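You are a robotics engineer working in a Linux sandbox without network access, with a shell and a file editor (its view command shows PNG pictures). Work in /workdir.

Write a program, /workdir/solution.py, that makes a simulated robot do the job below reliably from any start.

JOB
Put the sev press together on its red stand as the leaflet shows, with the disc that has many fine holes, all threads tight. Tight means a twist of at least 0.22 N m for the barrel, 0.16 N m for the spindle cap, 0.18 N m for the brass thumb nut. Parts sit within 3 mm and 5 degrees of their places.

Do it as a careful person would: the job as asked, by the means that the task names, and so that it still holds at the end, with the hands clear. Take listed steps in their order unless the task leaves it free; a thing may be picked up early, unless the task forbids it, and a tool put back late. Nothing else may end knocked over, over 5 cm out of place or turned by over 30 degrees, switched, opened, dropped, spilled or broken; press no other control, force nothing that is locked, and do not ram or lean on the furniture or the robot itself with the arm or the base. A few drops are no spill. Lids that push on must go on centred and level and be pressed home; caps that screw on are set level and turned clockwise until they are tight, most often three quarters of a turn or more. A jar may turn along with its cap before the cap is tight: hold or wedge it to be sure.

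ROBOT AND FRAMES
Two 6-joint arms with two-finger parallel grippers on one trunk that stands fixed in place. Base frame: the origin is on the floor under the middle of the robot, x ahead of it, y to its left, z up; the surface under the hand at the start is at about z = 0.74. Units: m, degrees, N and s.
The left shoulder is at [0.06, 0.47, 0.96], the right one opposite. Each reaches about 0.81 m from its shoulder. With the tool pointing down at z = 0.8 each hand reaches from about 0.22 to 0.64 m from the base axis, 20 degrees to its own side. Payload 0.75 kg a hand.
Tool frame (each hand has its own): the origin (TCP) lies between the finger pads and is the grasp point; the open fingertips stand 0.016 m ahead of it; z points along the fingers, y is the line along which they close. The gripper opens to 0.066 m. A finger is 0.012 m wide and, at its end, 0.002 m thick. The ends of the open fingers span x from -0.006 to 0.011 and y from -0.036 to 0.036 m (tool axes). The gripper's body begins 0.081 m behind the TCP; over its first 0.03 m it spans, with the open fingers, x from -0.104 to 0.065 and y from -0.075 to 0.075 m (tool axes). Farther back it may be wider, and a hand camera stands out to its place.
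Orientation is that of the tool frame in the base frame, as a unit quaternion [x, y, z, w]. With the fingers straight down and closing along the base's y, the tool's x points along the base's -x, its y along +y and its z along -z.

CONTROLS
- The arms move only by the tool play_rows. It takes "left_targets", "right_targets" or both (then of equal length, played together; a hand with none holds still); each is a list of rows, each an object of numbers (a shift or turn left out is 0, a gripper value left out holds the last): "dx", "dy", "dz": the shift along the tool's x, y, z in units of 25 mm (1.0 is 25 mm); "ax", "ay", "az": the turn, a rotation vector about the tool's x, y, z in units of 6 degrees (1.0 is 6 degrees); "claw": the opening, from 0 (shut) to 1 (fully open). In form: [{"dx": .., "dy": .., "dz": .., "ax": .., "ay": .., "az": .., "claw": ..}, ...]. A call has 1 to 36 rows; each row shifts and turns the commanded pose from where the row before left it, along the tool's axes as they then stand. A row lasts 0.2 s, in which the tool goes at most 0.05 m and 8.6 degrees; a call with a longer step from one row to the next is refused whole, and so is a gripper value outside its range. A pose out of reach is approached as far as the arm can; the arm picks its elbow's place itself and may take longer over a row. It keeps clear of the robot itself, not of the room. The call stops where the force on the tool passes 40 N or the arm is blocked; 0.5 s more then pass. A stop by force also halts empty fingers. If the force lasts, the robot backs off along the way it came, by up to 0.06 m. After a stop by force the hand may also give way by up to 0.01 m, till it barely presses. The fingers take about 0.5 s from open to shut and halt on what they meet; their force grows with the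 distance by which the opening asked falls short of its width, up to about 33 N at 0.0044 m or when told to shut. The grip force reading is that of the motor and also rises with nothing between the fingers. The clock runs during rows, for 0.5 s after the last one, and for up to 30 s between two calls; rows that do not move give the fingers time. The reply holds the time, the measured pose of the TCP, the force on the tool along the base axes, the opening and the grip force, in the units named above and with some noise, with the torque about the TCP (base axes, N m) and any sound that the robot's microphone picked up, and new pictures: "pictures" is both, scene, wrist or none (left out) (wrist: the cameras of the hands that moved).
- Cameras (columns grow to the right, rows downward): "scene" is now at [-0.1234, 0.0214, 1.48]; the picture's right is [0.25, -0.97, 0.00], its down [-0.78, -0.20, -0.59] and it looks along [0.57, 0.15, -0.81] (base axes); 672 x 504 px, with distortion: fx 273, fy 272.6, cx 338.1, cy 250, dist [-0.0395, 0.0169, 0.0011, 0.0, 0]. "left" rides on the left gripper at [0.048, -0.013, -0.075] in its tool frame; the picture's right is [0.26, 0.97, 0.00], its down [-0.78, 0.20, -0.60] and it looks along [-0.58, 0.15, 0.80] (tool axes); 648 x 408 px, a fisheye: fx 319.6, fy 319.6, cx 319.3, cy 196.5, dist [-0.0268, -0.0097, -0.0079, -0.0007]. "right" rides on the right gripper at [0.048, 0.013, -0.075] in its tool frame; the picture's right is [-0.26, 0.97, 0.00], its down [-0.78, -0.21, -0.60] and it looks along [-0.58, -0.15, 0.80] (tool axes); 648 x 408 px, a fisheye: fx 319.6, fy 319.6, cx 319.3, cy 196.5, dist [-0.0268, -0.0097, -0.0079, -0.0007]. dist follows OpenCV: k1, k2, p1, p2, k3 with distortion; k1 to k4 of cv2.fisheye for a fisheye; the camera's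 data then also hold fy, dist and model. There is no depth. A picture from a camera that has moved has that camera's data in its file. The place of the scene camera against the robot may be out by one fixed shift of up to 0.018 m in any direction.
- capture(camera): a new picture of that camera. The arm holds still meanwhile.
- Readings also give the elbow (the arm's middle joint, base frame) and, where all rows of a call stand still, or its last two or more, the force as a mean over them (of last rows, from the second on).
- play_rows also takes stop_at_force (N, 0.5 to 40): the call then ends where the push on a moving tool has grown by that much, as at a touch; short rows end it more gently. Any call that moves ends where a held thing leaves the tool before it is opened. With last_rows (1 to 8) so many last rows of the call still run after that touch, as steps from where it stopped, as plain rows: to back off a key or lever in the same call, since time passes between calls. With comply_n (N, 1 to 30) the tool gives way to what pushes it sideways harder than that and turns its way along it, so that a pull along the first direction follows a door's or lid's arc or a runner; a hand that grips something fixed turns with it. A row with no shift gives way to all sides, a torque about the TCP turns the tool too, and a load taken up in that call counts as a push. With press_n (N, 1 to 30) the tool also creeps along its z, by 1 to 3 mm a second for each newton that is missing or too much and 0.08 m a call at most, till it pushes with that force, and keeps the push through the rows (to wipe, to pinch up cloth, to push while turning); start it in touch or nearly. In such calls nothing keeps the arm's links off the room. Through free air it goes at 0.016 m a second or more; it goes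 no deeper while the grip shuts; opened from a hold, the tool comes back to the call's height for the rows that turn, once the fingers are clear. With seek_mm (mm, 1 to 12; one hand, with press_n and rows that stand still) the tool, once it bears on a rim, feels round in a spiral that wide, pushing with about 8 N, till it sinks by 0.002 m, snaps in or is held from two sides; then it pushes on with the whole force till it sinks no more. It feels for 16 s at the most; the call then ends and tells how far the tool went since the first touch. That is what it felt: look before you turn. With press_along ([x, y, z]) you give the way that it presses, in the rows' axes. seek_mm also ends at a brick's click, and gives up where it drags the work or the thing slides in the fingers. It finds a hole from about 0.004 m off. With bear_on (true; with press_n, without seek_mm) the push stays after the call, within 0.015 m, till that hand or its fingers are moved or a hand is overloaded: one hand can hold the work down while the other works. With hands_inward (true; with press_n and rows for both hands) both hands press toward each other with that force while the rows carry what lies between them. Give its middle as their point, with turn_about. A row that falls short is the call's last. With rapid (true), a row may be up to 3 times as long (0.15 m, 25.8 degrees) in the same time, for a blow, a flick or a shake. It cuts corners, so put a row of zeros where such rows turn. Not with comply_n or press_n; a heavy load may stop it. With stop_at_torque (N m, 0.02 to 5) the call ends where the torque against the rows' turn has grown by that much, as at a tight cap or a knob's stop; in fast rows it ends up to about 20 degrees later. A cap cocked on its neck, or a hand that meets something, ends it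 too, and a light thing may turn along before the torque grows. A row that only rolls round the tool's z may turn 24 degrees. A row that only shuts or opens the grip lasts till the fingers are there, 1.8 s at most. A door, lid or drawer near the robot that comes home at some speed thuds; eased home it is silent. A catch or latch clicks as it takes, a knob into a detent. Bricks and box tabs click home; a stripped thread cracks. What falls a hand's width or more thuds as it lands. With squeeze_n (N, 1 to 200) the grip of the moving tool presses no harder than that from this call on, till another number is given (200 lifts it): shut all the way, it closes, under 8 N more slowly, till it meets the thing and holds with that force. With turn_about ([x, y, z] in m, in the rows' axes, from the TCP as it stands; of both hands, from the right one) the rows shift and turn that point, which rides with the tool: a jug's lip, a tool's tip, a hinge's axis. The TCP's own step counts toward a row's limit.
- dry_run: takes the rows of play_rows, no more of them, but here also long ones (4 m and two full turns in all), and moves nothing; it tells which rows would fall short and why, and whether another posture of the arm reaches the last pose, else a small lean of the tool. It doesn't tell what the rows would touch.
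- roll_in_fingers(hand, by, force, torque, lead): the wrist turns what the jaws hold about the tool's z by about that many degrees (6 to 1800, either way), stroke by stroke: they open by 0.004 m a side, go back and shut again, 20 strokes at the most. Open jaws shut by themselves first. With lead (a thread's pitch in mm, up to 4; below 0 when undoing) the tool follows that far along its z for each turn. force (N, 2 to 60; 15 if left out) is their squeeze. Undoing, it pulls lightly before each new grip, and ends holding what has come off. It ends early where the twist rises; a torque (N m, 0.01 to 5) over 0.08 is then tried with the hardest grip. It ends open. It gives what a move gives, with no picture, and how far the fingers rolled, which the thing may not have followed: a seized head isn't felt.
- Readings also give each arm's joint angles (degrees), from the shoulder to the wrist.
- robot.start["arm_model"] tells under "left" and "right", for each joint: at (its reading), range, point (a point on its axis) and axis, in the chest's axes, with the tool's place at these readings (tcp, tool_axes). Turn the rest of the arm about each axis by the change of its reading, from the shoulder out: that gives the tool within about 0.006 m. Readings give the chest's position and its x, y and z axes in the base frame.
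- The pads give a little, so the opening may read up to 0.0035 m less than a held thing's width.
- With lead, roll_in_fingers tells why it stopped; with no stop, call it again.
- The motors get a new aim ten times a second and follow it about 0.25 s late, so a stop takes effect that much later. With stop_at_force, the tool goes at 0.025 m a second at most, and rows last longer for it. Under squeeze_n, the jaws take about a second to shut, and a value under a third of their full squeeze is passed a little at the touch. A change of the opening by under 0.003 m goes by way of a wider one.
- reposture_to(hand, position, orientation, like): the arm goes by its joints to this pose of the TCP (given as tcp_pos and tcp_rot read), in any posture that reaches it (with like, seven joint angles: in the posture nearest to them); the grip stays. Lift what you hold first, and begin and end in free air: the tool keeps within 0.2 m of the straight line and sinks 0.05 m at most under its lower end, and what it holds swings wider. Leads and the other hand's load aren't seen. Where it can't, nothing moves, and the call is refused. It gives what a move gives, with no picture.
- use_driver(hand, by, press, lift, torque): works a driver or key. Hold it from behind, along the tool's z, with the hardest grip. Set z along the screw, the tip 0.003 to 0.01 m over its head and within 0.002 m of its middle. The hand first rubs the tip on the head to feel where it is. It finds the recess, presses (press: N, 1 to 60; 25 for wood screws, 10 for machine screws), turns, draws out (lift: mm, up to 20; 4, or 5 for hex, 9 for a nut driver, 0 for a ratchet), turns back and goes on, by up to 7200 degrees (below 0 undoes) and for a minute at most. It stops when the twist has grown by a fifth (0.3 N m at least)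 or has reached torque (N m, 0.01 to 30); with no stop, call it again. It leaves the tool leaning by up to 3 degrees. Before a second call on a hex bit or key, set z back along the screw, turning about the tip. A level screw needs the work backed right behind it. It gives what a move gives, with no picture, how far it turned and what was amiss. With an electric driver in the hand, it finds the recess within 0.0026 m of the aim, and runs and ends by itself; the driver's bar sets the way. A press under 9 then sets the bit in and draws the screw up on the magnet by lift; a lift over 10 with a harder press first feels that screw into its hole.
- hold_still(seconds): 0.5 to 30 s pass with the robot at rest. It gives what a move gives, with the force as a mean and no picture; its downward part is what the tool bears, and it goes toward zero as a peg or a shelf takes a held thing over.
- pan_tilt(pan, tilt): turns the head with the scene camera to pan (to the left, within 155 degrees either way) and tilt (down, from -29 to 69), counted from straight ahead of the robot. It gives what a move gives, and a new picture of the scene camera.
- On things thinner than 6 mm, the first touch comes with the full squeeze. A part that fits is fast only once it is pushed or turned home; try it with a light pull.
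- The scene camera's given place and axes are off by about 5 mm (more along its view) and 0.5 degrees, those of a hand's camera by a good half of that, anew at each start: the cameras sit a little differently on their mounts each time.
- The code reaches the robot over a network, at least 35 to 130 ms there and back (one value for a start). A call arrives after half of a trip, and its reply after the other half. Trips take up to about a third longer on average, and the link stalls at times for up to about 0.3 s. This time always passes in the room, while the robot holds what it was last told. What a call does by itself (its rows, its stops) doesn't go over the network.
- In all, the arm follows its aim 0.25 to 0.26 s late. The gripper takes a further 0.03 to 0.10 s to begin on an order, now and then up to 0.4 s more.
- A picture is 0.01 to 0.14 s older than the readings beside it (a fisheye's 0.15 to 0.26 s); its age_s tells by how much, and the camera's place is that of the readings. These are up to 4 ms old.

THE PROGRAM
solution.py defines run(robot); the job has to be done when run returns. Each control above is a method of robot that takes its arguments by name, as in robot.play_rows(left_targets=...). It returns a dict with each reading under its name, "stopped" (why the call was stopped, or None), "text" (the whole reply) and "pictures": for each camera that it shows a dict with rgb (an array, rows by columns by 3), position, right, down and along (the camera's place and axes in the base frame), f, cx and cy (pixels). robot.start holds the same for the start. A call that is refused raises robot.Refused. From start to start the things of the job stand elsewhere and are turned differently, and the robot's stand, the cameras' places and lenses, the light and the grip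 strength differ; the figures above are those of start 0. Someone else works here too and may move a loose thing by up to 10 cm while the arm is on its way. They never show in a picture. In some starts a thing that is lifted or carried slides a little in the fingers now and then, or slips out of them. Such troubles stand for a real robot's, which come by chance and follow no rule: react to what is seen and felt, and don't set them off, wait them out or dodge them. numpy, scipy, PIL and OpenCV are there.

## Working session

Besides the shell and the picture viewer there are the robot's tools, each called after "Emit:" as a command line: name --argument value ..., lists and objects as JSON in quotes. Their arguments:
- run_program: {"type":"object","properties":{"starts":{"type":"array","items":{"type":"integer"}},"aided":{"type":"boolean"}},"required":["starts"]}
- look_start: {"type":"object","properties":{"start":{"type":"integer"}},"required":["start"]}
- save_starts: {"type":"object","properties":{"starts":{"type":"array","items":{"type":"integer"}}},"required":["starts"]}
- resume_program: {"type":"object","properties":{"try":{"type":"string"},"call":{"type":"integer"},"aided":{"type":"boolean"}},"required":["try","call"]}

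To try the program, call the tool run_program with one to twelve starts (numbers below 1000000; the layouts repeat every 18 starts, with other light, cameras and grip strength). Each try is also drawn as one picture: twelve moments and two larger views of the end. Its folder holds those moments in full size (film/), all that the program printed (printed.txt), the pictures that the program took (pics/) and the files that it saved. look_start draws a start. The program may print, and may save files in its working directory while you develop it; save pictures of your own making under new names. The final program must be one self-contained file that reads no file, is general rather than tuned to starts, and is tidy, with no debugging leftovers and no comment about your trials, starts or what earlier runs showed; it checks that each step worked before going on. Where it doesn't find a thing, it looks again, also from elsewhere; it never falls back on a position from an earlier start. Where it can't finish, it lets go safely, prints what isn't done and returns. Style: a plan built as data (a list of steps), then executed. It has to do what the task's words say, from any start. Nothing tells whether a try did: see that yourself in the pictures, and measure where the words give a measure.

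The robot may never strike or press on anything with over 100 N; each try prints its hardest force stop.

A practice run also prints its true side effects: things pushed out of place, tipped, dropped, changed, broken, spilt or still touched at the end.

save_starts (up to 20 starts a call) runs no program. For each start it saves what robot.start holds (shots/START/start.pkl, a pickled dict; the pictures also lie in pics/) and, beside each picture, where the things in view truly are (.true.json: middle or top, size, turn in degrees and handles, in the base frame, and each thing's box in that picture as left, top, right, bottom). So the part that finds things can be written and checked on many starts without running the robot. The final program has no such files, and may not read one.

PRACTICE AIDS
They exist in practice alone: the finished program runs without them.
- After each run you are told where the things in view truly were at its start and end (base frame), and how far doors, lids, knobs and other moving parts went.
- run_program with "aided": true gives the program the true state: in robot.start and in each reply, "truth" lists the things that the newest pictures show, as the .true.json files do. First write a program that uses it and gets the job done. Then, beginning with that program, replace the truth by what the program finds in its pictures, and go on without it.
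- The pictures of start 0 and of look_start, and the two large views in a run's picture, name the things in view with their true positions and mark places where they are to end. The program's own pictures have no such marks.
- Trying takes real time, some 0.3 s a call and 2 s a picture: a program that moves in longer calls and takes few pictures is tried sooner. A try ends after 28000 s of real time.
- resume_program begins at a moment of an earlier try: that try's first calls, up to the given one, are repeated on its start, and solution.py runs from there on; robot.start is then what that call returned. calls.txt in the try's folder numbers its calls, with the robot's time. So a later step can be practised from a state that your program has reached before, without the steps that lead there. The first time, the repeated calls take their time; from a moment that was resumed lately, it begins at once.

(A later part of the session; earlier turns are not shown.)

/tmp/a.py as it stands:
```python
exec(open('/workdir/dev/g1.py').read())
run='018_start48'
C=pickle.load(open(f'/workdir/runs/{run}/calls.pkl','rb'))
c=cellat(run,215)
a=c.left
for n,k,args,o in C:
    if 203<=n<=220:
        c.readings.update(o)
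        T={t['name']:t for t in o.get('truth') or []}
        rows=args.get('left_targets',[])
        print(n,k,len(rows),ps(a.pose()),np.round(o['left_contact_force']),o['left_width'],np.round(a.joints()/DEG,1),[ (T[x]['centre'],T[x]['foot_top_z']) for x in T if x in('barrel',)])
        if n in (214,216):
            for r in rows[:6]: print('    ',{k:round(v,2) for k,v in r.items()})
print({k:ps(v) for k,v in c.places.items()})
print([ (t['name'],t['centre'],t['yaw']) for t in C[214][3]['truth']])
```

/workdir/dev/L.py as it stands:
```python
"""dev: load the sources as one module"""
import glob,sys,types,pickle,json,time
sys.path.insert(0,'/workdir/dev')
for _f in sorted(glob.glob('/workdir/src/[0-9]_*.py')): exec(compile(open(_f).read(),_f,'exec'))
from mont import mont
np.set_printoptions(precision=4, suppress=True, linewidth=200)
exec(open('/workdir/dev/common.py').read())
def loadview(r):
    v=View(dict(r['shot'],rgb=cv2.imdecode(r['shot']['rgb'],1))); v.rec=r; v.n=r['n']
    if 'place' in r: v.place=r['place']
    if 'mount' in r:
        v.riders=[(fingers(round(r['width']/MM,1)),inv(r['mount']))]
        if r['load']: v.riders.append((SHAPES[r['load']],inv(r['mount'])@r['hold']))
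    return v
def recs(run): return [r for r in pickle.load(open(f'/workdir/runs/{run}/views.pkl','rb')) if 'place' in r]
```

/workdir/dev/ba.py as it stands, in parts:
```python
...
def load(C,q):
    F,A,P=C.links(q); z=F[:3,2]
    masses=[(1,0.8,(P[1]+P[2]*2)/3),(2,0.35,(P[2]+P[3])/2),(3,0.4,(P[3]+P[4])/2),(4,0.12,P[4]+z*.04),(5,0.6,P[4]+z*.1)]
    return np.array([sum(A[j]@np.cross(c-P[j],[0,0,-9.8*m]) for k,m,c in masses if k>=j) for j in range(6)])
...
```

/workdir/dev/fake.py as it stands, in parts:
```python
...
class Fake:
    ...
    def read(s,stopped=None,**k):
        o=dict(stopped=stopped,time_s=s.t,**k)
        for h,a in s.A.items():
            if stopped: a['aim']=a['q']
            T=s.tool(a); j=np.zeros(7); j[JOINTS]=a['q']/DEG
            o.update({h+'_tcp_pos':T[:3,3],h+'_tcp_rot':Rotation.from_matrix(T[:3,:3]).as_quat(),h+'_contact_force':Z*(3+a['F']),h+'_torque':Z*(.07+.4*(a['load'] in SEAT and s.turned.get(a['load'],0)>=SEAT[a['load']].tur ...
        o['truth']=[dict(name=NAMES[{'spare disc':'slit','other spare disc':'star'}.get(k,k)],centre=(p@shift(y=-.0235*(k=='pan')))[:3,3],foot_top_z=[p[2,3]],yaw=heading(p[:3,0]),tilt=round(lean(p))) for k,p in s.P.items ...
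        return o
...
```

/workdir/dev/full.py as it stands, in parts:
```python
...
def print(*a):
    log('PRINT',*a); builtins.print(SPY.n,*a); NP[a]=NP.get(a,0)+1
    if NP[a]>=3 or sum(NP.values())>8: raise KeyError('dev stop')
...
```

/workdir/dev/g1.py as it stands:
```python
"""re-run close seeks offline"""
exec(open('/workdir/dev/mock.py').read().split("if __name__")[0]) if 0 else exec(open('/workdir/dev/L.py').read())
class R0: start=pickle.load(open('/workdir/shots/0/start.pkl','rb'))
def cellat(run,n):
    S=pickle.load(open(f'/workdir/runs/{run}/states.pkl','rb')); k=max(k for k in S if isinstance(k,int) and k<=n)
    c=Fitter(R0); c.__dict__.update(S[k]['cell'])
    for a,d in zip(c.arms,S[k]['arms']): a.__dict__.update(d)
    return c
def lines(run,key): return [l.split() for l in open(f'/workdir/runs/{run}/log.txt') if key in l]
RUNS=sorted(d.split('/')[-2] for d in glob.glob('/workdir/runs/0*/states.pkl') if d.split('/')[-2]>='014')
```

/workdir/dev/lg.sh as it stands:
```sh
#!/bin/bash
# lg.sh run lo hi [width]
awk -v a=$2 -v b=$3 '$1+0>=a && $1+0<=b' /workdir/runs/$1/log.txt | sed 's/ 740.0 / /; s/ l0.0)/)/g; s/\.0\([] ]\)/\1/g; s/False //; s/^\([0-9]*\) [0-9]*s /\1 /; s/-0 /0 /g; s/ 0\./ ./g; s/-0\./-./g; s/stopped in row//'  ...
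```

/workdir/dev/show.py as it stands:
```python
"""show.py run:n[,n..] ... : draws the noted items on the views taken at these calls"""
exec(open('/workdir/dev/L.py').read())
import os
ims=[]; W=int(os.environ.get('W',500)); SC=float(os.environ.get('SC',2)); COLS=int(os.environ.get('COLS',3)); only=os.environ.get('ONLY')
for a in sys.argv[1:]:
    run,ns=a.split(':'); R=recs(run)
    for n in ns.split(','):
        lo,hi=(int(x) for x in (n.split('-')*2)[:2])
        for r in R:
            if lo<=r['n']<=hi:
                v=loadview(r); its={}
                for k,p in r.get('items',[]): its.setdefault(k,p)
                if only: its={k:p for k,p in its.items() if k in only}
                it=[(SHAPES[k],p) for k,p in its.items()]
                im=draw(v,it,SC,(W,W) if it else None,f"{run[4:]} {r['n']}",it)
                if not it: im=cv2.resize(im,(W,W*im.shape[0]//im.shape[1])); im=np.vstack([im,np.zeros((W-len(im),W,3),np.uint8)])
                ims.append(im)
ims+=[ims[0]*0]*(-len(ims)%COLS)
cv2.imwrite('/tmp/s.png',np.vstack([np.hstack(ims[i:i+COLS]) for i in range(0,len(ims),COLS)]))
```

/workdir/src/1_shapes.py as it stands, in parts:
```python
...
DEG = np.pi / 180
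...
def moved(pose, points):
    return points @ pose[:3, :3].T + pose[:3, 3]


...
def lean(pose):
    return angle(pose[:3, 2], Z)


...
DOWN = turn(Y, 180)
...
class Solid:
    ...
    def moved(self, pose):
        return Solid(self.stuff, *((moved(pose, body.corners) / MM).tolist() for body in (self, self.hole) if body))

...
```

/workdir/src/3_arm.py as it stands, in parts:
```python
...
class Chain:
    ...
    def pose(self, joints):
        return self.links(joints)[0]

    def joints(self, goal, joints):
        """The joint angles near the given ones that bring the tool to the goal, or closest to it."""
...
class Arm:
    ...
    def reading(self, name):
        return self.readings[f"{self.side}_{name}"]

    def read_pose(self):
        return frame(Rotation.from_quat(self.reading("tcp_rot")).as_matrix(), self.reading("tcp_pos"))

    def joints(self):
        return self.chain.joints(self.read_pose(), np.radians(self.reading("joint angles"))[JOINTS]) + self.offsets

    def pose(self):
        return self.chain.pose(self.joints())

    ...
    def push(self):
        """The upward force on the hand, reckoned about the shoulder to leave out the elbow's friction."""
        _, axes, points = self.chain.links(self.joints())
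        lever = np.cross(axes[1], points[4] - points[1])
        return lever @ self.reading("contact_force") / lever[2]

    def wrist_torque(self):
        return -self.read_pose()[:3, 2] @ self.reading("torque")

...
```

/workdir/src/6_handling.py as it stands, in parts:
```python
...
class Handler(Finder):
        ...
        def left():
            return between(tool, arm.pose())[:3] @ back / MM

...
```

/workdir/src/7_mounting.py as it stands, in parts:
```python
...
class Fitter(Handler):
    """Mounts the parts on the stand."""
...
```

View /tmp/s.png

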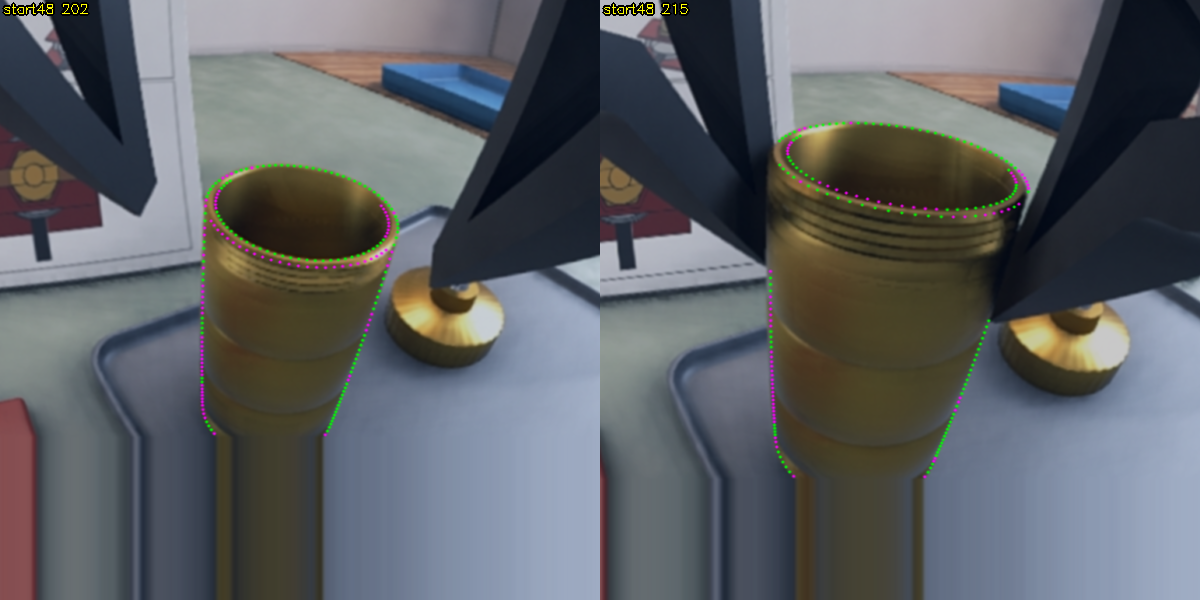

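```bash
cd /workdir && export OPENBLAS_NUM_THREADS=1 && sed -i 's/if 203<=n<=220:/if 213<=n<=220 and k=="play_rows":/' /tmp/a.py && python3 /tmp/a.py | cut -c1-900; ls runs/018_start48 runs/018_start48/film
```

```text
213 play_rows 2 (443.6 -98.1 821.0 y129.9 l150.3) [ 0. -0.  3.] 0.049 [56.9 61.6 39.  -4.2 49.9  8.6] [([0.448, -0.102, 0.788], [0.744, 0.832])]
214 play_rows 5 (440.3 -93.8 829.8 y129.7 l152.4) [  8. -13. -15.] 0.049 [56.9 61.3 37.4 -3.9 54.   8.1] [([0.444, -0.097, 0.797], [0.752, 0.842])]
     {'dx': -1.01, 'dy': 0.03, 'dz': -1.28, 'ax': 0.03, 'ay': -0.43, 'az': -0.03}
     {'dx': -0.2, 'dy': 0.02, 'dz': -0.34, 'ax': -0.01, 'ay': -0.0, 'az': -0.01}
     {'dx': -0.2, 'dy': 0.02, 'dz': -0.34, 'ax': -0.01, 'ay': -0.0, 'az': -0.01}
     {'dx': 0.0}
     {'dx': 0.0}
216 play_rows 25 (437.7 -88.9 827.6 y129.4 l154.1) [ 11. -16.  -1.] 0.049 [56.9 61.1 37.6 -3.8 55.6  7.7] [([0.441, -0.091, 0.794], [0.749, 0.84])]
     {'dx': 0.08, 'dy': 0.04, 'dz': -0.16, 'ax': -0.04, 'ay': 0.15, 'az': -0.01}
     {'dx': -0.38, 'dy': 0.08, 'dz': -0.96, 'ax': -0.03, 'ay': -0.0, 'az': -0.04}
     {'dx': -0.41, 'dy': 0.1, 'dz': -1.2, 'ax': -0.03, 'ay': -0.0, 'az': -0.05}
     {'dx': -0.28, 'dy': 0.09, 'dz': -0.98, 'ax': -0.02, 'ay': 0.0, 'az': -0.04}
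     {'dx': -0.1, 'dy': 0.04, 'dz': -0.38, 'ax': -0.01, 'ay': 0.0, 'az': -0.02}
     {'dx': 0.08, 'dy': 0.25, 'dz': 0.14, 'ax': -0.1, 'ay': 0.01, 'az': -0.11}
217 play_rows 25 (431.4 -81.7 824.8 y129.5 l157.1) [  9. -15.   0.] 0.0488 [57.  61.1 37.3 -3.7 59.   7.8] [([0.436, -0.085, 0.791], [0.747, 0.836])]
218 play_rows 25 (429.4 -77.7 822.5 y129.3 l158.1) [ 6. -8.  0.] 0.0488 [57.  60.7 38.4 -3.7 59.4  7.6] [([0.433, -0.081, 0.789], [0.744, 0.834])]
219 play_rows 28 (419.9 -67.8 825.6 y129.2 l162.1) [ 2. -5.  1.] 0.0488 [57.1 60.  38.2 -3.2 64.2  7.4] [([0.426, -0.073, 0.793], [0.743, 0.842])]
220 play_rows 26 (415.8 -65.0 829.8 y129.2 l163.2) [ 2. -4.  0.] 0.0487 [57.2 59.3 38.4 -3.  65.7  7.3] [([0.424, -0.072, 0.798], [0.745, 0.851])]
{'stand': '(427.4 58.9 739.8 y-92.9 l0.0)', 'leaflet': '(680.3 50.5 741.1 y-102.5 l0.2)', 'green tray': '(370.7 307.6 742.3 y-73.7 l0.7)', 'grey tray': '(392.3 -175.1 739.0 y-90.0 l0.3)', 'spare disc': '(324.8 211.0 758.9 y6.9 l0.0)', 'other spare disc': '(281.0 362.6 758.9 y1.4 l0.0)', 'barrel': '(449.1 -100.8 742.7 y4.4 l0.0)', 'cap': '(435.5 -197.3 742.9 y2.7 l0.0)', 'handle': '(294.4 -296.9 742.9 y66.9 l0.0)', 'piston': '(421.2 -352.4 740.1 y0.5 l0.0)', 'nut': '(373.5 -68.7 743.2 y5.1 l0.0)', 'pan': '(428.4 57.9 748.1 y-93.3 l0.0)', 'ring': '(427.4 58.8 805.8 y27.7 l0.0)', 'disc': '(427.4 58.8 809.8 y23.4 l0.0)'}
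[('press stand', [0.428, 0.059, 0.776], -93.0), ('catch pan', [0.405, 0.06, 0.759], -93.0), ('six-sided ring', [0.429, 0.059, 0.814], -153.0), ('fine-holed disc', [0.429, 0.06, 0.811], -38.0), ('piston', [0.421, -0.353, 0.756], -132.0), ('cross handle', [0.293, -0.296, 0.756], 66.0), ('barrel', [0.444, -0.097, 0.797], -18.0), ('spindle cap', [0.433, -0.197, 0.788], -166.0), ('brass thumb nut', [0.372, -0.067, 0.753], -2.0), ('grey tray', [0.389, -0.175, 0.748], -90.0), ('folded yellow t-shirt', [0.433, -0.659, 0.77], -89.0), ('leaflet', [0.673, 0.053, 0.873], -102.0), ('folded yellow t-shirt', [0.437, -0.655, 0.75], -91.0), ('slit disc', [0.326, 0.212, 0.759], -74.0), ('green tray', [0.374, 0.307, 0.749], -74.0), ('blue basket', [0.664, -0.688, 0.757], 0.0)]
runs/018_start48:
calls.pkl
calls.txt
film
film.png
log.txt
pics
printed.txt
solution.py
states.pkl
views.pkl

runs/018_start48/film:
00_0s.png
01_12s.png
02_36s.png
03_78s.png
04_102s.png
05_128s.png
06_181s.png
07_228s.png
08_271s.png
09_341s.png
10_405s.png
11_451s.png
```

```bash
cd /workdir && export OPENBLAS_NUM_THREADS=1 && cat > /tmp/b.py <<'E'
exec(open('/workdir/dev/g1.py').read())
# shoulder lag statistics at end of calls that raise the shoulder, against reach
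out=[]
for run in RUNS:
    if run<'017': continue
    C=pickle.load(open(f'/workdir/runs/{run}/calls.pkl','rb'))
    c=cellat(run,200)
    prev={}
    for n,k,args,o in C:
        if k!='play_rows': continue
        c.readings.update(o)
        for a in c.arms:
            if a.side+'_targets' in args:
                j=a.joints()/DEG; P=a.pose()
                w=norm((moved(P,a.chain.wrist)-a.chain.shoulder)[:2]); t=norm((P[:3,3]-a.chain.shoulder)[:2])
                if t>0.64 and o[a.side+'_grasp_force']>10 and a.side in prev and prev[a.side][1]:
                    out.append((run,n,a.side,round(w,3),round(t,3),round(j[1],1),round(j[1]-prev[a.side][0][1],1),round((P[2,3]-prev[a.side][2])*1e3),o[a.side+'_width'],round(a.push(),1)))
                prev[a.side]=(j,o[a.side+'_grasp_force']>10 and 'claw' in args[a.side+'_targets'][0],P[2,3])
for x in out:
    if abs(x[6])>0.2: print(*x)
E
python3 /tmp/b.py | head -50; python3 -c "
import cv2
a=cv2.imread('/workdir/runs/018_start48/film/11_451s.png'); print(a.shape); cv2.imwrite('/tmp/s.png',a)"
```

```text
017_start41 229 right 0.546 0.642 48.2 -1.6 20 0.0495 -12.2
017_start42 332 left 0.576 0.672 58.6 -2.8 28 0.0124 -8.6
017_start43 190 left 0.58 0.642 59.8 -2.6 27 0.0577 -9.4
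017_start50 388 left 0.561 0.661 54.7 -3.1 31 0.0124 -8.1
018_start38 470 right 0.561 0.658 55.3 -2.8 27 0.0124 -9.2
018_start40 222 left 0.577 0.662 60.4 -2.7 27 0.0579 -8.2
018_start48 214 left 0.588 0.68 61.3 -0.4 9 0.049 -16.0
(400, 640, 3)
```

View /tmp/s.png

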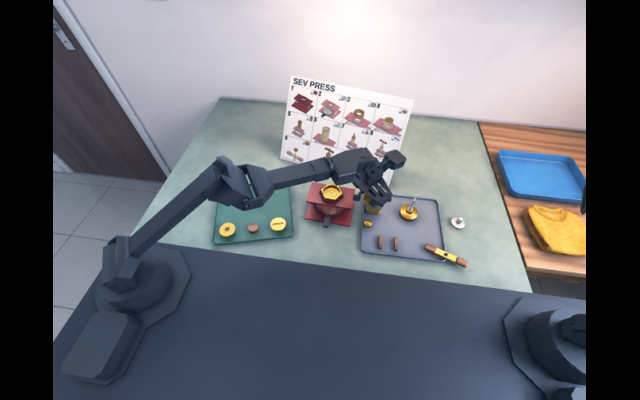

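```bash
cd /workdir && export OPENBLAS_NUM_THREADS=1 && cat > /tmp/b.py <<'E'
exec(open('/workdir/dev/g1.py').read())
out={}
c=Fitter(R0)
for d in sorted(glob.glob('/workdir/runs/0*/calls.pkl')):
    run=d.split('/')[-2]
    try: C=pickle.load(open(d,'rb'))
    except Exception: continue
    prev={}
    for n,k,args,o in C:
        if k!='play_rows': continue
        c.readings.update(o)
        for a in c.arms:
            if a.side+'_targets' in args:
                j=np.array(a.reading('joint angles')); P=a.read_pose()
                w=norm((moved(P,a.chain.wrist)-a.chain.shoulder)[:2]); t=norm((P[:3,3]-a.chain.shoulder)[:2])
                W=o[a.side+'_width']; load='none' if o[a.side+'_grasp_force']<10 else round(W*1e3/2.5)*2.5
                if a.side in prev and j[1]-prev[a.side][0][1]<-1:
                    out.setdefault(load,[]).append((round(prev[a.side][1],3),round(prev[a.side][2],3),run[:3]+run[9:],n,round(j[1]-prev[a.side][0][1],1),round(a.push(),1) if abs(j[1]-prev[a.side][0][1])<6 else 0,round(prev[a.side][3],3)))
                prev[a.side]=(j,w,t,P[2,3])
for k,v in out.items():
    print(k)
    for x in sorted(v,key=lambda x:-(x[0]*3+x[1]))[:5 if k in (50,57.5,'none') else 2]: print('   ',*x)
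E
python3 /tmp/b.py
```

```text
none
    0.589 0.685 01532 500 -11.4 0 0.816
    0.582 0.704 01743 70 -14.6 0 0.889
    0.579 0.675 01532 472 -10.0 0 0.798
    0.571 0.695 01847 545 -11.2 0 0.779
    0.574 0.675 01741 39 -34.8 0 0.902
17.5
    0.569 0.586 01743 703 -2.9 -8.9 0.761
    0.568 0.585 01743 705 -31.4 0 0.789
57.5
    0.578 0.662 01840 224 -23.9 0 0.797
    0.577 0.663 01840 222 -2.9 -8.3 0.77
    0.58 0.635 01743 190 -2.6 -9.5 0.767
    0.58 0.635 01743 192 -34.6 0 0.794
    0.569 0.636 01016 57 -2.1 -10.1 0.764
47.5
    0.56 0.568 01638 254 -4.7 4.9 0.895
    0.56 0.568 01638 261 -4.7 3.3 0.894
50.0
    0.577 0.579 01852 268 -43.0 0 0.847
    0.569 0.601 01742 194 -1.4 -12.4 0.82
    0.576 0.58 01852 266 -1.1 -10.6 0.821
    0.577 0.576 01752 275 -42.7 0 0.847
    0.567 0.603 01642 249 -1.4 -12.4 0.822
0.0
    0.55 0.572 01638 319 -5.0 -7.9 0.872
    0.543 0.537 01533 269 -7.8 0 0.851
12.5
    0.577 0.674 01742 332 -2.8 -8.6 0.783
    0.577 0.673 01742 334 -42.4 0 0.812
20.0
    0.552 0.546 01838 785 -25.5 0 0.79
    0.551 0.546 01838 783 -2.9 -9.2 0.761
25.0
    0.558 0.562 01852 807 -2.9 -9.4 0.77
    0.558 0.562 01852 809 -38.8 0 0.801
10.0
    0.378 0.434 01847 767 -4.3 -4.1 0.763
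    0.378 0.433 01847 768 -7.5 0 0.791
```

```bash
cd /workdir && export OPENBLAS_NUM_THREADS=1 && cat > /tmp/b.py <<'E'
exec(open('/workdir/dev/g1.py').read())
out={}
c=Fitter(R0); print(c.left.chain.length)
for run in RUNS:
    C={x[0]:x for x in pickle.load(open(f'/workdir/runs/{run}/calls.pkl','rb'))}
    for l in lines(run,'inhand'):
        n=int(l[0])
        for a in c.arms:
            if a.side+'_targets' in C[n-2][2] and C[n-2][2][a.side+'_targets'][0].get('claw')==0:
                c.readings.update(C[n-2][3]); z0=a.read_pose()[2,3]
                c.readings.update(C[n-1][3]); P=a.read_pose()
                w=norm((moved(P,a.chain.wrist)-a.chain.shoulder)[:2]); t=norm((P[:3,3]-a.chain.shoulder)[:2])
                out.setdefault(l[3],[]).append((round(w,3),round(t,2),round(a.push()*w,1),round((P[2,3]-z0)*1e3),int(run[9:])))
for k,v in out.items():
    print(k,' '.join('%.3f/%.2f:%.1f,%d(%d)'%x for x in sorted(v) if x[0]>.42))
E
python3 /tmp/b.py
```

```text
0.6058352439523698
pan 0.423/0.46:-4.5,3(24) 0.424/0.46:-4.5,2(24) 0.425/0.42:-4.4,27(32) 0.433/0.43:-4.8,26(50) 0.433/0.43:-4.3,26(32) 0.433/0.43:-4.2,28(23) 0.435/0.43:-4.6,27(23) 0.435/0.43:-4.5,27(41) 0.437/0.43:-4.9,26(41) 0.437/0.43:-4.3,29(49) 0.453/0.45:-4.2,31(40) 0.461/0.46:-4.3,29(48) 0.461/0.46:-4.3,29(48) 0.461/0.51:-4.7,28(40) 0.469/0.49:-5.0,27(47) 0.471/0.47:-5.3,5(32) 0.471/0.47:-4.4,4(32) 0.476/0.48:-4.9,28(24) 0.477/0.47:-4.5,27(24) 0.477/0.48:-4.7,29(42) 0.477/0.48:-4.6,28(42) 0.479/0.48:-4.5,27(39) 0.484/0.48:-5.0,29(38) 0.492/0.49:-4.1,30(38) 0.503/0.51:-4.6,27(47) 0.521/0.52:-5.4,24(47)
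ring 0.421/0.46:-4.7,27(39) 0.421/0.46:-4.5,27(48) 0.462/0.46:-4.7,27(42) 0.464/0.46:-4.5,27(42) 0.469/0.50:-4.9,28(48) 0.522/0.52:-5.2,28(33) 0.523/0.52:-5.1,29(51) 0.535/0.53:-5.1,27(41) 0.536/0.54:-5.1,26(41) 0.536/0.54:-5.0,29(23) 0.541/0.60:-5.5,25(32) 0.542/0.60:-5.9,27(50) 0.558/0.59:-5.3,28(52) 0.566/0.63:-5.6,18(52) 0.566/0.63:-5.3,16(52) 0.567/0.63:-5.4,17(52) 0.578/0.66:-4.8,27(40) 0.580/0.63:-5.5,27(43)
disc 
barrel 0.442/0.44:-5.6,24(32) 0.454/0.45:-5.9,22(50) 0.462/0.46:-6.9,21(23) 0.463/0.46:-6.7,22(23) 0.484/0.58:-6.2,22(47) 0.497/0.53:-6.0,24(38) 0.502/0.49:-6.2,26(43) 0.507/0.54:-6.3,23(38) 0.518/0.52:-6.6,24(41) 0.521/0.52:-6.8,21(23) 0.522/0.52:-6.9,23(41) 0.528/0.52:-6.4,25(51) 0.532/0.53:-6.6,24(33) 0.534/0.63:-6.8,20(32) 0.537/0.63:-6.7,20(50) 0.543/0.54:-6.6,25(33) 0.544/0.64:-7.0,19(23) 0.545/0.60:-7.1,20(38) 0.545/0.64:-7.6,20(41) 0.545/0.64:-6.7,20(41) 0.546/0.60:-7.2,20(38) 0.568/0.60:-7.0,22(42) 0.568/0.60:-7.0,23(42) 0.577/0.58:-6.5,22(52) 0.577/0.58:-6.1,25(52) 0.589/0.68:-9.4,9(48)
piston 0.483/0.55:-4.8,29(38) 0.519/0.51:-4.7,30(43) 0.522/0.59:-5.1,27(40) 0.525/0.52:-4.2,30(51) 0.527/0.52:-4.8,30(33) 0.532/0.60:-5.6,26(41) 0.532/0.60:-5.3,28(41) 0.555/0.62:-5.4,28(51) 0.556/0.62:-5.6,26(33) 0.559/0.60:-5.1,27(52) 0.562/0.65:-5.1,27(38) 0.562/0.66:-4.5,31(50) 0.563/0.66:-5.4,27(32) 0.571/0.67:-4.8,32(42) 0.577/0.67:-5.0,28(42)
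cap 0.426/0.46:-5.2,25(41) 0.437/0.49:-5.2,24(40) 0.444/0.48:-5.4,27(40) 0.457/0.51:-5.6,24(47) 0.460/0.49:-5.4,24(51) 0.461/0.46:-5.5,26(42) 0.468/0.53:-6.3,24(38) 0.469/0.46:-5.4,23(50) 0.469/0.53:-4.8,25(50) 0.473/0.54:-5.3,26(38) 0.501/0.56:-5.6,24(42) 0.502/0.56:-5.3,20(42) 0.515/0.54:-6.0,25(52) 0.523/0.59:-5.4,27(43) 0.529/0.52:-5.9,27(51) 0.540/0.53:-5.4,29(43) 0.544/0.54:-6.0,24(41) 0.547/0.55:-6.2,27(41) 0.565/0.57:-6.2,28(52)
handle 0.447/0.48:-4.5,28(41) 0.450/0.47:-4.2,28(41) 0.452/0.52:-5.0,26(47) 0.453/0.46:-4.6,28(38) 0.485/0.51:-3.9,29(40) 0.504/0.50:-4.7,30(51) 0.532/0.58:-4.8,26(50) 0.534/0.53:-5.6,25(41) 0.535/0.56:-5.2,29(41) 0.552/0.55:-5.1,29(38) 0.556/0.59:-5.1,31(52) 0.568/0.58:-5.0,28(43)
nut 0.426/0.46:-4.0,26(51) 0.431/0.53:-4.8,24(42) 0.435/0.47:-4.0,30(40) 0.439/0.32:-4.1,26(42) 0.444/0.53:-4.4,29(40) 0.445/0.51:-4.8,27(42) 0.450/0.45:-4.6,29(50) 0.463/0.55:-4.7,27(38) 0.464/0.47:-4.5,29(43) 0.467/0.55:-4.9,24(47) 0.488/0.55:-4.8,27(38) 0.528/0.49:-4.5,28(52) 0.542/0.54:-4.8,31(51) 0.556/0.55:-5.1,32(43) 0.558/0.56:-5.2,31(52)
```

```bash
cd /workdir && export OPENBLAS_NUM_THREADS=1 && dev/lg.sh 018_start39 170 215 150 | grep -v CPU; W=500 SC=2 COLS=3 python3 dev/show.py 018_start39:177-192; grep -c . runs/018_start39/printed.txt; cat runs/018_start39/printed.txt | cut -c1-100
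```

```text
173 advance left .9 [-.6 -.5 .8 | -.2 -.7 .1] P 5.8 
177 inhand disc [0.3 .4 -.2 | 0 0 -0] .89 (-119 -236.8 47.3 y129.7 l0.8) true (-120.1 -236.9 46 y42 t1) w .0474
178   stopped:  20 (left hand): the held thing left the tool; the commanded pose is now the measured one
178 PRINT Trouble: the left arm was stopped on its way:  20 (left hand): the held thing left the tool; the commanded pose is now the measured one; try
184 press 2 .62/617 [0 -.1 0 | 0 0 -.1] true (474 69 y-131.0)
188 seek disc 2 1 .63/6 (-3.5 19.6 68.8 y127.4 l11.8) true (1.1 -4.3 61 y-2 t33)
188 seek disc 2 9 .58/8 (-8.7 22.5 69.9 y134.9) true (1.1 -4.3 61 y-2 t33)
192 seek disc 2 1 .42/2 (-7.3 6.5 75.6 y129.1 l17.2) true (1.1 -4.3 61 y-2 t33)
192 seek disc 2 9 .06/-3 (194.7 47.6 28.2 y131.3) true (1.1 -4.3 61 y-2 t33)
13
178 Trouble: the left arm was stopped on its way: stopped in row 20 (left hand): the held thing left
232 Trouble: the fingers missed the disc; trying again.
247 Trouble: the disc is no longer where it was; trying again.
273 Trouble: the fingers missed the disc; trying again.
286 Trouble: the disc is no longer where it was; trying again.
307 Trouble: the fingers missed the disc; trying again.
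arry_out
    print(f"Trouble: {trouble}; trying again.")
    ~~~~~^^^^^^^^^^^^^^^^^^^^^^^^^^^^^^^^^^^^^^
  File "solution.py", line 2015, in print
    if NP[a]>=3 or sum(NP.values())>8: raise KeyError('dev stop')
                                       ^^^^^^^^^^^^^^^^^^^^^^^^^^
KeyError: 'dev stop'
```

View /tmp/s.png

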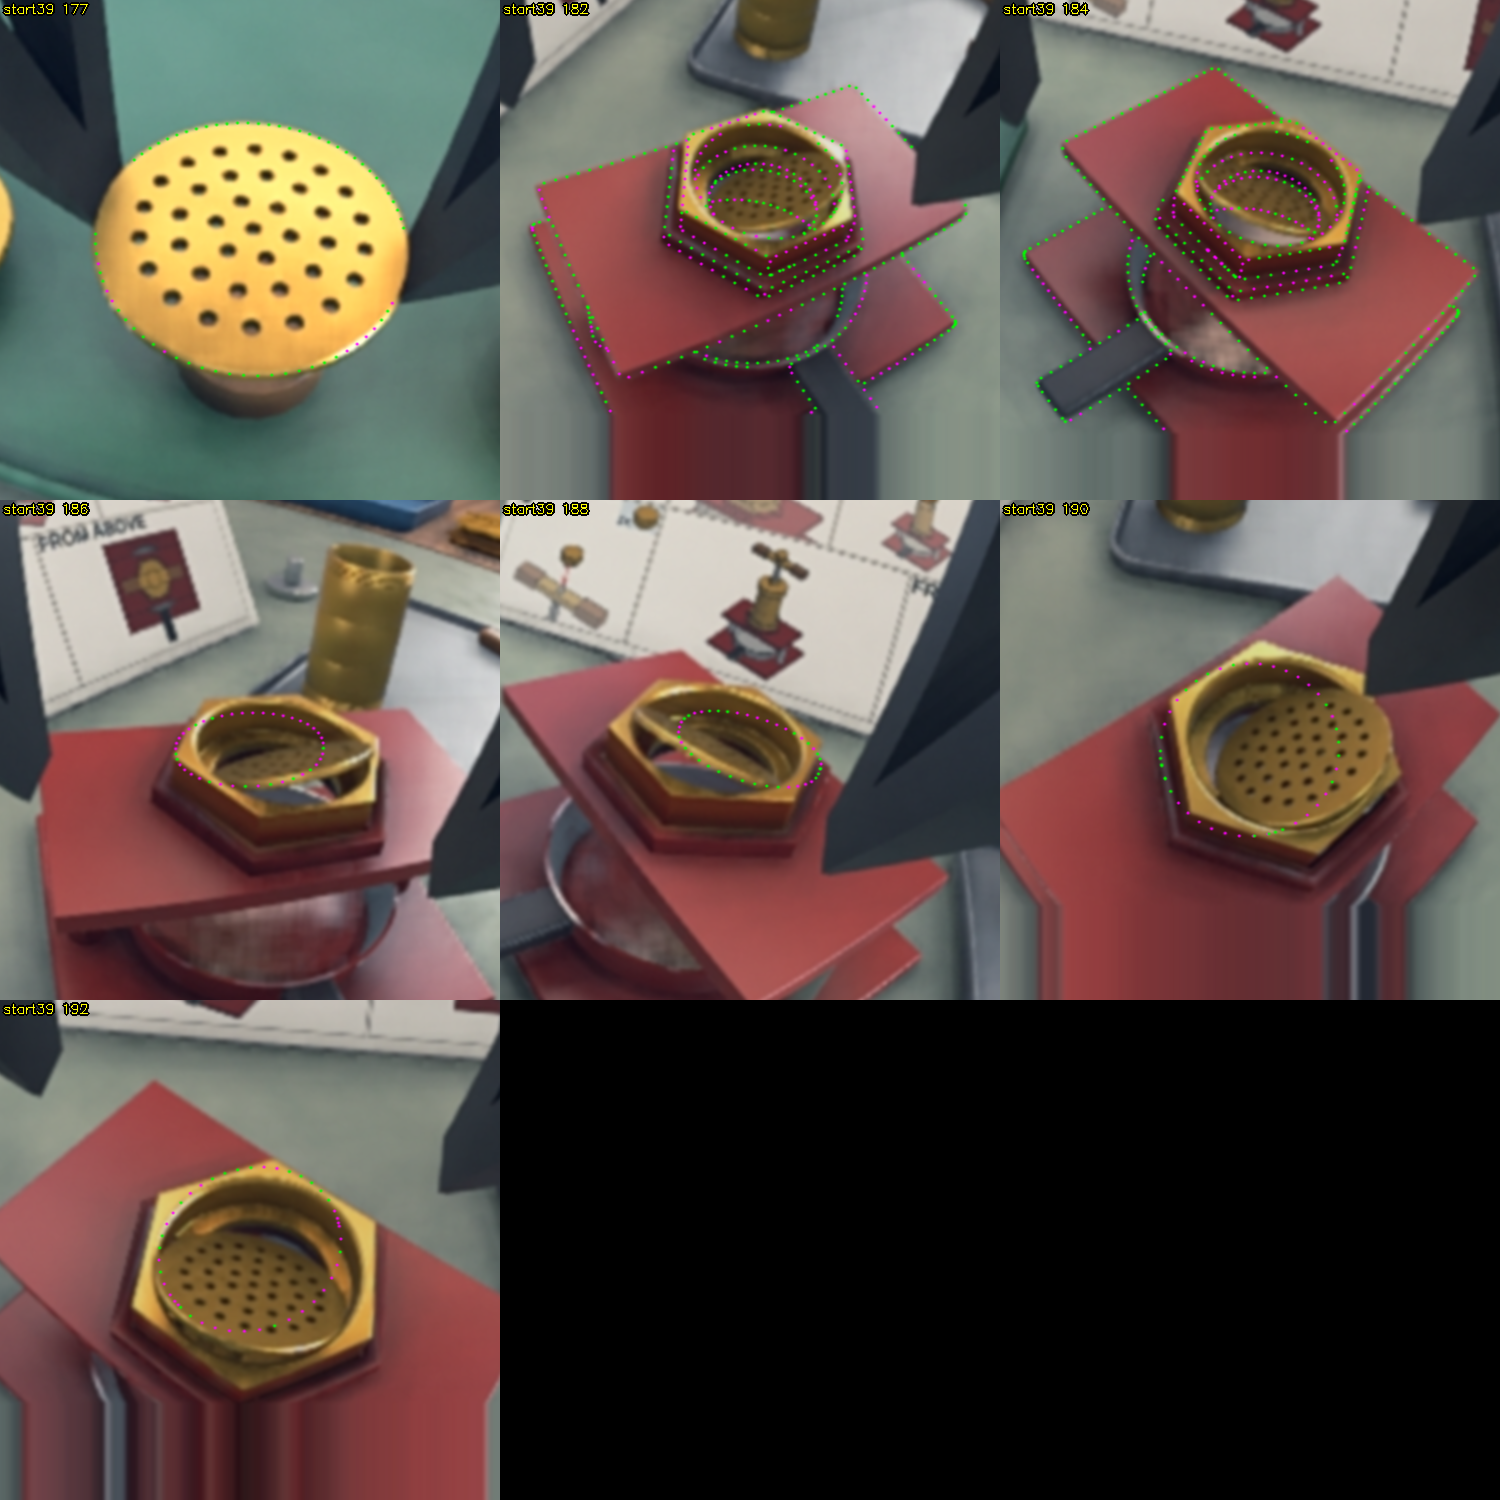

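```bash
cd /workdir && for r in 52 38 40 47; do echo == $r; grep -E "WOUND|SQUARED" runs/018_start$r/log.txt | sed 's/ [0-9]*s WOUND//; s/idle //; s/ 0\./ ./g; s/-0\./-./g' | cut -c1-150; done
```

```text
== 52
290 barrel 240 -.02 .04 l0 g22 dw-.8 s-120 -1:-156 -4:-156 -2:-158 -5:-160 -4:-162
309 barrel 361 .11 .04 l0 g24 dw0.0 s-120 12:78 3:77 11:76 -1:74 7:72
326 barrel 428 .11 .04 l1 g22 dw0.0 s-120 -5:13 5:13 -2:11 -0:9 7:8 -2:5 12:4 9:2 -2:0 11:-1 0:-4
340 barrel 625 .10 .04 l1 g23 dw0.0 s-120 9:176 10:176 7:174 -0:172 10:170 4:168
361 barrel 753 .08 .04 l1 g23 dw-.1 s-120 -1:47 4:47 4:45 3:43 9:41 4:39 2:37 8:36 1:34
376 barrel 886 .06 .04 l1 g23 dw-.3 s-120 -1:-87 6:-88 10:-89 6:-91 0:-93 1:-95 6:-97
391 barrel 1017 .12 .03 l1 g23 dw-.4 s-120 9:-168 8:-169 7:-170 10:-172 10:-174 11:-176 8:-178 8:-180 12:179 11:177 10:175 12:173 7:172
403 barrel 1057 .07 .03 l0 g23 dw0.0 s-120 7:152 10:151 -2:149 -2:148 2:146 4:144
413 barrel 1075 .40 .03 l0 g23 dw0.0 s-120 2:135 1:136 13:135 24:134 33:132 27:132 34:131 42:131 40:131
424 barrel 1089 .39 .03 l0 g21 dw-1.2 s-120 19:131 39:131 35:131 26:131 47:130
570 cap 119 .10 .03 l13 g23 dw0.1 s-120 -6:-67 -3:-67 -2:-69 6:-70 -1:-72 1:-74 -1:-76 6:-77 5:-79 9:-81 -3:-83 4:-84 10:-85 17:-87 6:-89 7:-90 5:-92 
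606 cap 747 .10 .05 l1 g22 dw-.7 s-120 -4:26 -8:26 9:25 10:23 10:21 10:19 -3:17 -3:15 -3:14
629 cap 880 .11 .05 l1 g22 dw0.0 s-120 1:-105 -1:-106 7:-107 11:-109 0:-111 10:-112 11:-114 0:-116 7:-118 8:-120 8:-122
657 cap 1057 .30 .05 l1 g23 dw-.1 s-120 21:128 22:127 24:126 22:124 28:122 24:122 28:121 32:120 25:121 29:120 30:119 28:119
670 cap 1077 .32 .05 l0 g21 dw-.6 s-120 26:116 27:116 35:115 32:115
749 1395s SQUARED -4:-84 -5:-85 -4:-86 -3:-87 1:-88 -2:-88 2:-89 1:-90 4:-91 -1:-91 -4:-92 -1:-93 2:-94 5:-94 1:-95 6:-96 6:-97 -1:-98 -4:-99 4:-100 5
939 nut 2151 .25 .07 l0 g23 dw0.6 s-120 7:-2 7:-3 12:-4 9:-6 16:-8 12:-9 13:-10 15:-12 20:-13 20:-14 27:-15 24:-16 25:-17 24:-17 21:-18
954 nut 2185 .09 .07 l0 g22 dw-.3 s-120 6:-18 4:-18 9:-18 5:-18 12:-18 4:-18 3:-18 -3:-18 3:-18
966 nut 2208 .12 .07 l0 g22 dw0.4 s-120 11:-19 12:-19 13:-19 6:-19 6:-19 9:-19 2:-19
977 nut 2228 .11 .07 l0 g22 dw0.1 s-120 16:-20 11:-20 10:-20 8:-20 4:-20
988 nut 2244 .11 .07 l1 g23 dw0.3 s-120 13:-21 11:-21 11:-21 10:-21 6:-21
1000 nut 2260 .16 .07 l0 g23 dw0.5 s-120 16:-22 18:-22 15:-22 13:-23 8:-23 10:-23
1011 nut 2278 .15 .07 l1 g22 dw0.7 s-120 18:-22 10:-22 15:-23 13:-23 11:-23
1024 nut 2294 .18 .07 l0 g24 dw0.6 s-120 21:-23 18:-24 15:-24 17:-24 14:-24
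1036 nut 2310 .18 .07 l0 g23 dw0.7 s-120 18:-25 24:-25 17:-25 13:-25 16:-25 15:-26
1058 nut 2327 .22 .07 l0 g23 dw0.7 s-120 20:-26 16:-26 22:-27 22:-27 20:-27 19:-27 11:-27
1071 nut 2347 .27 .07 l0 g23 dw0.3 s-120 22:-28 30:-28 24:-28 27:-28 24:-29 22:-29
1087 nut 2362 .29 .07 l1 g23 dw-.3 s-120 24:-28 16:-28 30:-29 29:-29 16:-29 20:-29 21:-29
== 38
428 barrel 1238 .39 .03 l11 g21 dw-.1 s-92 30:-128 26:-128 42:-130 39:-130
444 barrel 1250 .46 .03 l11 g22 dw0.6 s-92 -1:-131 1:-130 29:-131 49:-131 46:-131
620 cap 120 .09 .03 l20 g22 dw0.0 s-92 8:34 8:34 11:32 9:30 8:28 5:26 8:24
690 cap 1005 .11 -.01 l20 g22 dw0.0 s-92 9:-124 7:-124 11:-126 4:-128 7:-129 7:-130 11:-132
711 cap 1060 .32 -.01 l20 g22 dw0.0 s-93 12:-172 18:-172 14:-174 20:-176 21:-177 18:-178 24:-180 21:179 32:178 36:178
723 cap 1082 .44 -.01 l20 g22 dw-.1 s-93 6:178 7:178 44:177 53:178
869 1503s SQUARED 2:84 11:83 6:83 14:82 9:82 -1:90
1029 nut 938 .10 -.07 l30 g22 dw0.0 s-93 10:-46 4:-46 3:-48 12:-50 2:-52 4:-54 10:-56 9:-57
1055 nut 1175 .15 -.07 l30 g23 dw-.1 s-93 12:74 20:74 14:72 9:70 10:68 15:67
1147 nut 2170 .18 -.03 l30 g22 dw0.3 s-93 11:-156 8:-156 18:-158 18:-158 15:-159 15:-159 17:-159 20:-159 16:-160 10:-160 11:-160 7:-160
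1163 nut 2199 .29 -.03 l30 g22 dw0.3 s-93 25:-161 25:-161 24:-162 29:-163 26:-164 26:-165 30:-166 24:-166 25:-166 22:-167 18:-167
1178 nut 2232 .27 -.03 l29 g22 dw0.0 s-93 29:-168 24:-168 25:-168 27:-169 22:-169
== 40
326 barrel 60 .12 .02 l21 g26 dw-.4 s-2 10:-102 12:-103 7:-105 10:-107 10:-109 12:-110
412 barrel 735 .14 -.05 l31 g26 dw-.2 s-2 10:-59 4:-59 7:-61 10:-63 7:-65 12:-67 12:-69 14:-71 13:-73 13:-74 6:-77 17:-78 13:-80 3:-82 8:-84 8:-85
426 barrel 875 .16 -.05 l30 g27 dw0.0 s-2 11:179 19:178 13:177 16:175 4:173 7:171
459 barrel 1101 .37 -.06 l31 g27 dw-.2 s-2 20:-6 20:-6 29:-8 34:-9 34:-9 37:-9 35:-9 35:-10 38:-10
470 barrel 1116 .44 -.06 l31 g28 dw0.0 s-2 21:-11 2:-11 45:-11 44:-11
646 cap 60 .22 -.06 l31 g26 dw-.6 s-2 7:63 7:62 8:61 20:59 18:57 17:55 14:53 27:51 22:51 14:48 16:47 20:45
736 cap 1020 .02 -.03 l30 g27 dw0.0 s-2 -0:-137 2:-138 -6:-139 0:-141 -2:-143 6:-144 -4:-146 1:-148 -4:-149 1:-151
753 cap 1055 .20 -.03 l30 g27 dw0.0 s-4 2:-172 9:-172 7:-174 6:-176 10:-177 9:-179 16:-180 20:179 20:177 15:176 21:174 17:173 -11:173 -8:174 -11:174
762 cap 1089 .38 -.03 l30 g26 dw-.7 s-4 48:172 38:172
773 cap 1099 .45 -.03 l30 g25 dw-1.1 s-4 30:172 23:172 49:172 45:171
866 1609s SQUARED 12:97 12:97 -12:101
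953 nut 0 .15 -.03 l30 g27 dw0.0 s-4 8:-165 13:-165 5:-167 13:-169 7:-171 13:-172 8:-174 10:-176 16:-178 13:-180 15:178 13:176 3:174
1007 nut 361 .09 -.08 l39 g27 dw-.6 s-4 3:-169 3:-169 9:-170 3:-172 18:-174 6:-176 3:-177 -0:-179 5:179
1046 nut 773 .09 -.07 l40 g27 dw0.0 s-4 18:163 9:163 9:160 6:158 4:156
1210 nut 2180 .24 -.07 l40 g27 dw0.1 s-4 22:-122 23:-122 23:-122 15:-124 21:-125 29:-126 16:-127 24:-128 22:-128 23:-129
1221 nut 2203 .20 -.07 l40 g27 dw0.6 s-4 27:-129 20:-130 16:-130 15:-130 13:-130
1237 nut 2220 .17 -.07 l40 g27 dw0.6 s-4 20:-131 14:-131 17:-131 17:-131 7:-131
== 47
492 barrel 1079 .33 -.02 l21 g20 dw0.0 s-100 24:147 19:147 36:146 33:146 26:146 30:146 32:146
508 barrel 1096 .50 -.02 l20 g20 dw0.2 s-100 9:144 11:144 19:144 50:144 52:144
823 cap 0 .11 -.02 l20 g19 dw0.0 s-100 9:2 11:1 15:-1 1:-2 5:-4 3:-6 1:-8
843 cap 190 .12 -.03 l20 g20 dw0.0 s-100 14:-142 10:-143 4:-145 5:-147 12:-149
859 cap 212 .06 -.03 l21 g20 dw0.0 s-100 11:151 6:151 -1:149 -2:147 -2:145
878 cap 406 .09 -.03 l21 g20 dw0.3 s-100 10:-42 7:-42 9:-44 7:-46 5:-47
896 cap 472 .11 -.03 l20 g20 dw0.0 s-100 9:-108 11:-108 18:-110 4:-112 9:-114 7:-116 9:-118
917 cap 603 .06 -.03 l20 g20 dw-.1 s-100 3:121 2:121 3:119 -1:117 7:115 3:113 4:111 4:109 6:108
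933 cap 677 .07 -.03 l20 g20 dw-.1 s-100 7:47 23:47 7:44 3:42 4:40 3:39
941 cap 745 .13 -.03 l20 g20 dw-.1 s-100 13:-22 13:-22 16:-24 10:-26 13:-28 6:-30 5:-32
984 cap 1060 .32 -.03 l20 g20 dw0.0 s-100 26:73 28:73 27:72 32:71 23:71 28:71 27:70 37:70
1000 cap 1074 .31 -.03 l21 g20 dw-.1 s-100 14:63 14:63 31:63 30:63 33:63
1129 2122s SQUARED 8:177 12:176 8:176 10:175 15:175 -5:-176
1205 nut 217 .01 -.03 l30 g20 dw0.0 s-100 0:-100 2:-100 -2:-102 1:-104 1:-106 -8:-108
1271 nut 1065 .08 -.05 l30 g21 dw-.2 s-100 7:142 8:141 7:140 4:138 5:136 9:134 3:132 -2:130 5:129 3:127
1342 nut 1757 .09 -.06 l29 g20 dw0.0 s-100 5:172 10:172 9:170 6:168 8:166 7:165
1356 nut 1817 .04 -.06 l30 g20 dw0.0 s-100 8:104 4:104 -3:102 2:100 4:98
1367 nut 1884 .21 -.06 l30 g20 dw0.0 s-100 18:52 19:52 18:51 12:49 15:47 24:45 18:43 20:41 13:39 21:38
1399 nut 2140 .16 -.05 l30 g20 dw0.0 s-100 5:-166 5:-166 5:-168 11:-170 5:-172 11:-174 7:-175 18:-177 15:-179 13:179 14:178 16:176
1414 nut 2169 .23 -.05 l30 g20 dw-.1 s-100 17:166 11:165 20:164 23:162 26:161 20:160 23:160 17:160 15:159
```

```bash
cd /workdir && export OPENBLAS_NUM_THREADS=1 && cat > /tmp/b.py <<'E'
exec(open('/workdir/dev/g1.py').read())
c=Fitter(R0); a=c.left
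for run in RUNS:
    C=pickle.load(open(f'/workdir/runs/{run}/calls.pkl','rb'))
    pj=None; D={}
    for n,k,args,o in C:
        if k!='play_rows' or 'left_targets' not in args: continue
        c.readings.update(o); j=np.array(a.reading('joint angles'))
        if pj is not None:
            d=j[6]-pj[6]; L=lean(a.read_pose()@DOWN)
            if o['left_grasp_force']<5 and 0.3<abs(d)<3 and len(args['left_targets'])==1:
                D.setdefault((L>15,d>0),[]).append(a.wrist_torque())
        pj=j
    print(run,' '.join('%s%s %.3f±%.3f(%d)'%('T' if k[0] else 'V','+' if k[1] else '-',np.median(v),np.std(v),len(v)) for k,v in sorted(D.items())))
E
python3 /tmp/b.py | tail -14
```

```text
016_start49 V- -0.060±0.005(2) V+ -0.034±0.000(1)
016_start52 V- -0.044±0.042(3) V+ 0.043±0.021(4)
017_start41 V- 0.017±0.039(12) V+ 0.003±0.055(16) T- -0.047±0.002(2) T+ 0.042±0.000(1)
017_start42 V- -0.006±0.050(11) V+ -0.015±0.053(10) T- -0.025±0.036(9) T+ 0.044±0.054(5)
017_start43 V- 0.016±0.050(13) V+ -0.025±0.029(26) T- -0.026±0.000(1)
017_start50 V- -0.008±0.046(14) V+ 0.013±0.037(10) T- -0.046±0.054(10) T+ 0.040±0.058(6)
017_start51 V- 0.004±0.028(12) V+ 0.011±0.042(17)
017_start52 V- 0.010±0.050(5) V+ 0.030±0.046(9)
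018_start38 V- 0.010±0.043(9) V+ -0.012±0.045(10) T- 0.016±0.037(22) T+ -0.009±0.044(15)
018_start39 V- -0.067±0.006(4) V+ 0.057±0.063(8)
018_start40 V- -0.037±0.011(4) V+ 0.052±0.010(4) T- -0.001±0.045(41) T+ 0.014±0.042(37)
018_start47 V- -0.026±0.058(12) V+ 0.023±0.051(13) T- -0.008±0.034(41) T+ 0.020±0.037(41)
018_start48 V- -0.026±0.044(7) V+ 0.006±0.034(3) T- -0.045±0.000(1) T+ 0.009±0.021(2)
018_start52 V- 0.019±0.034(21) V+ -0.008±0.042(21)
```

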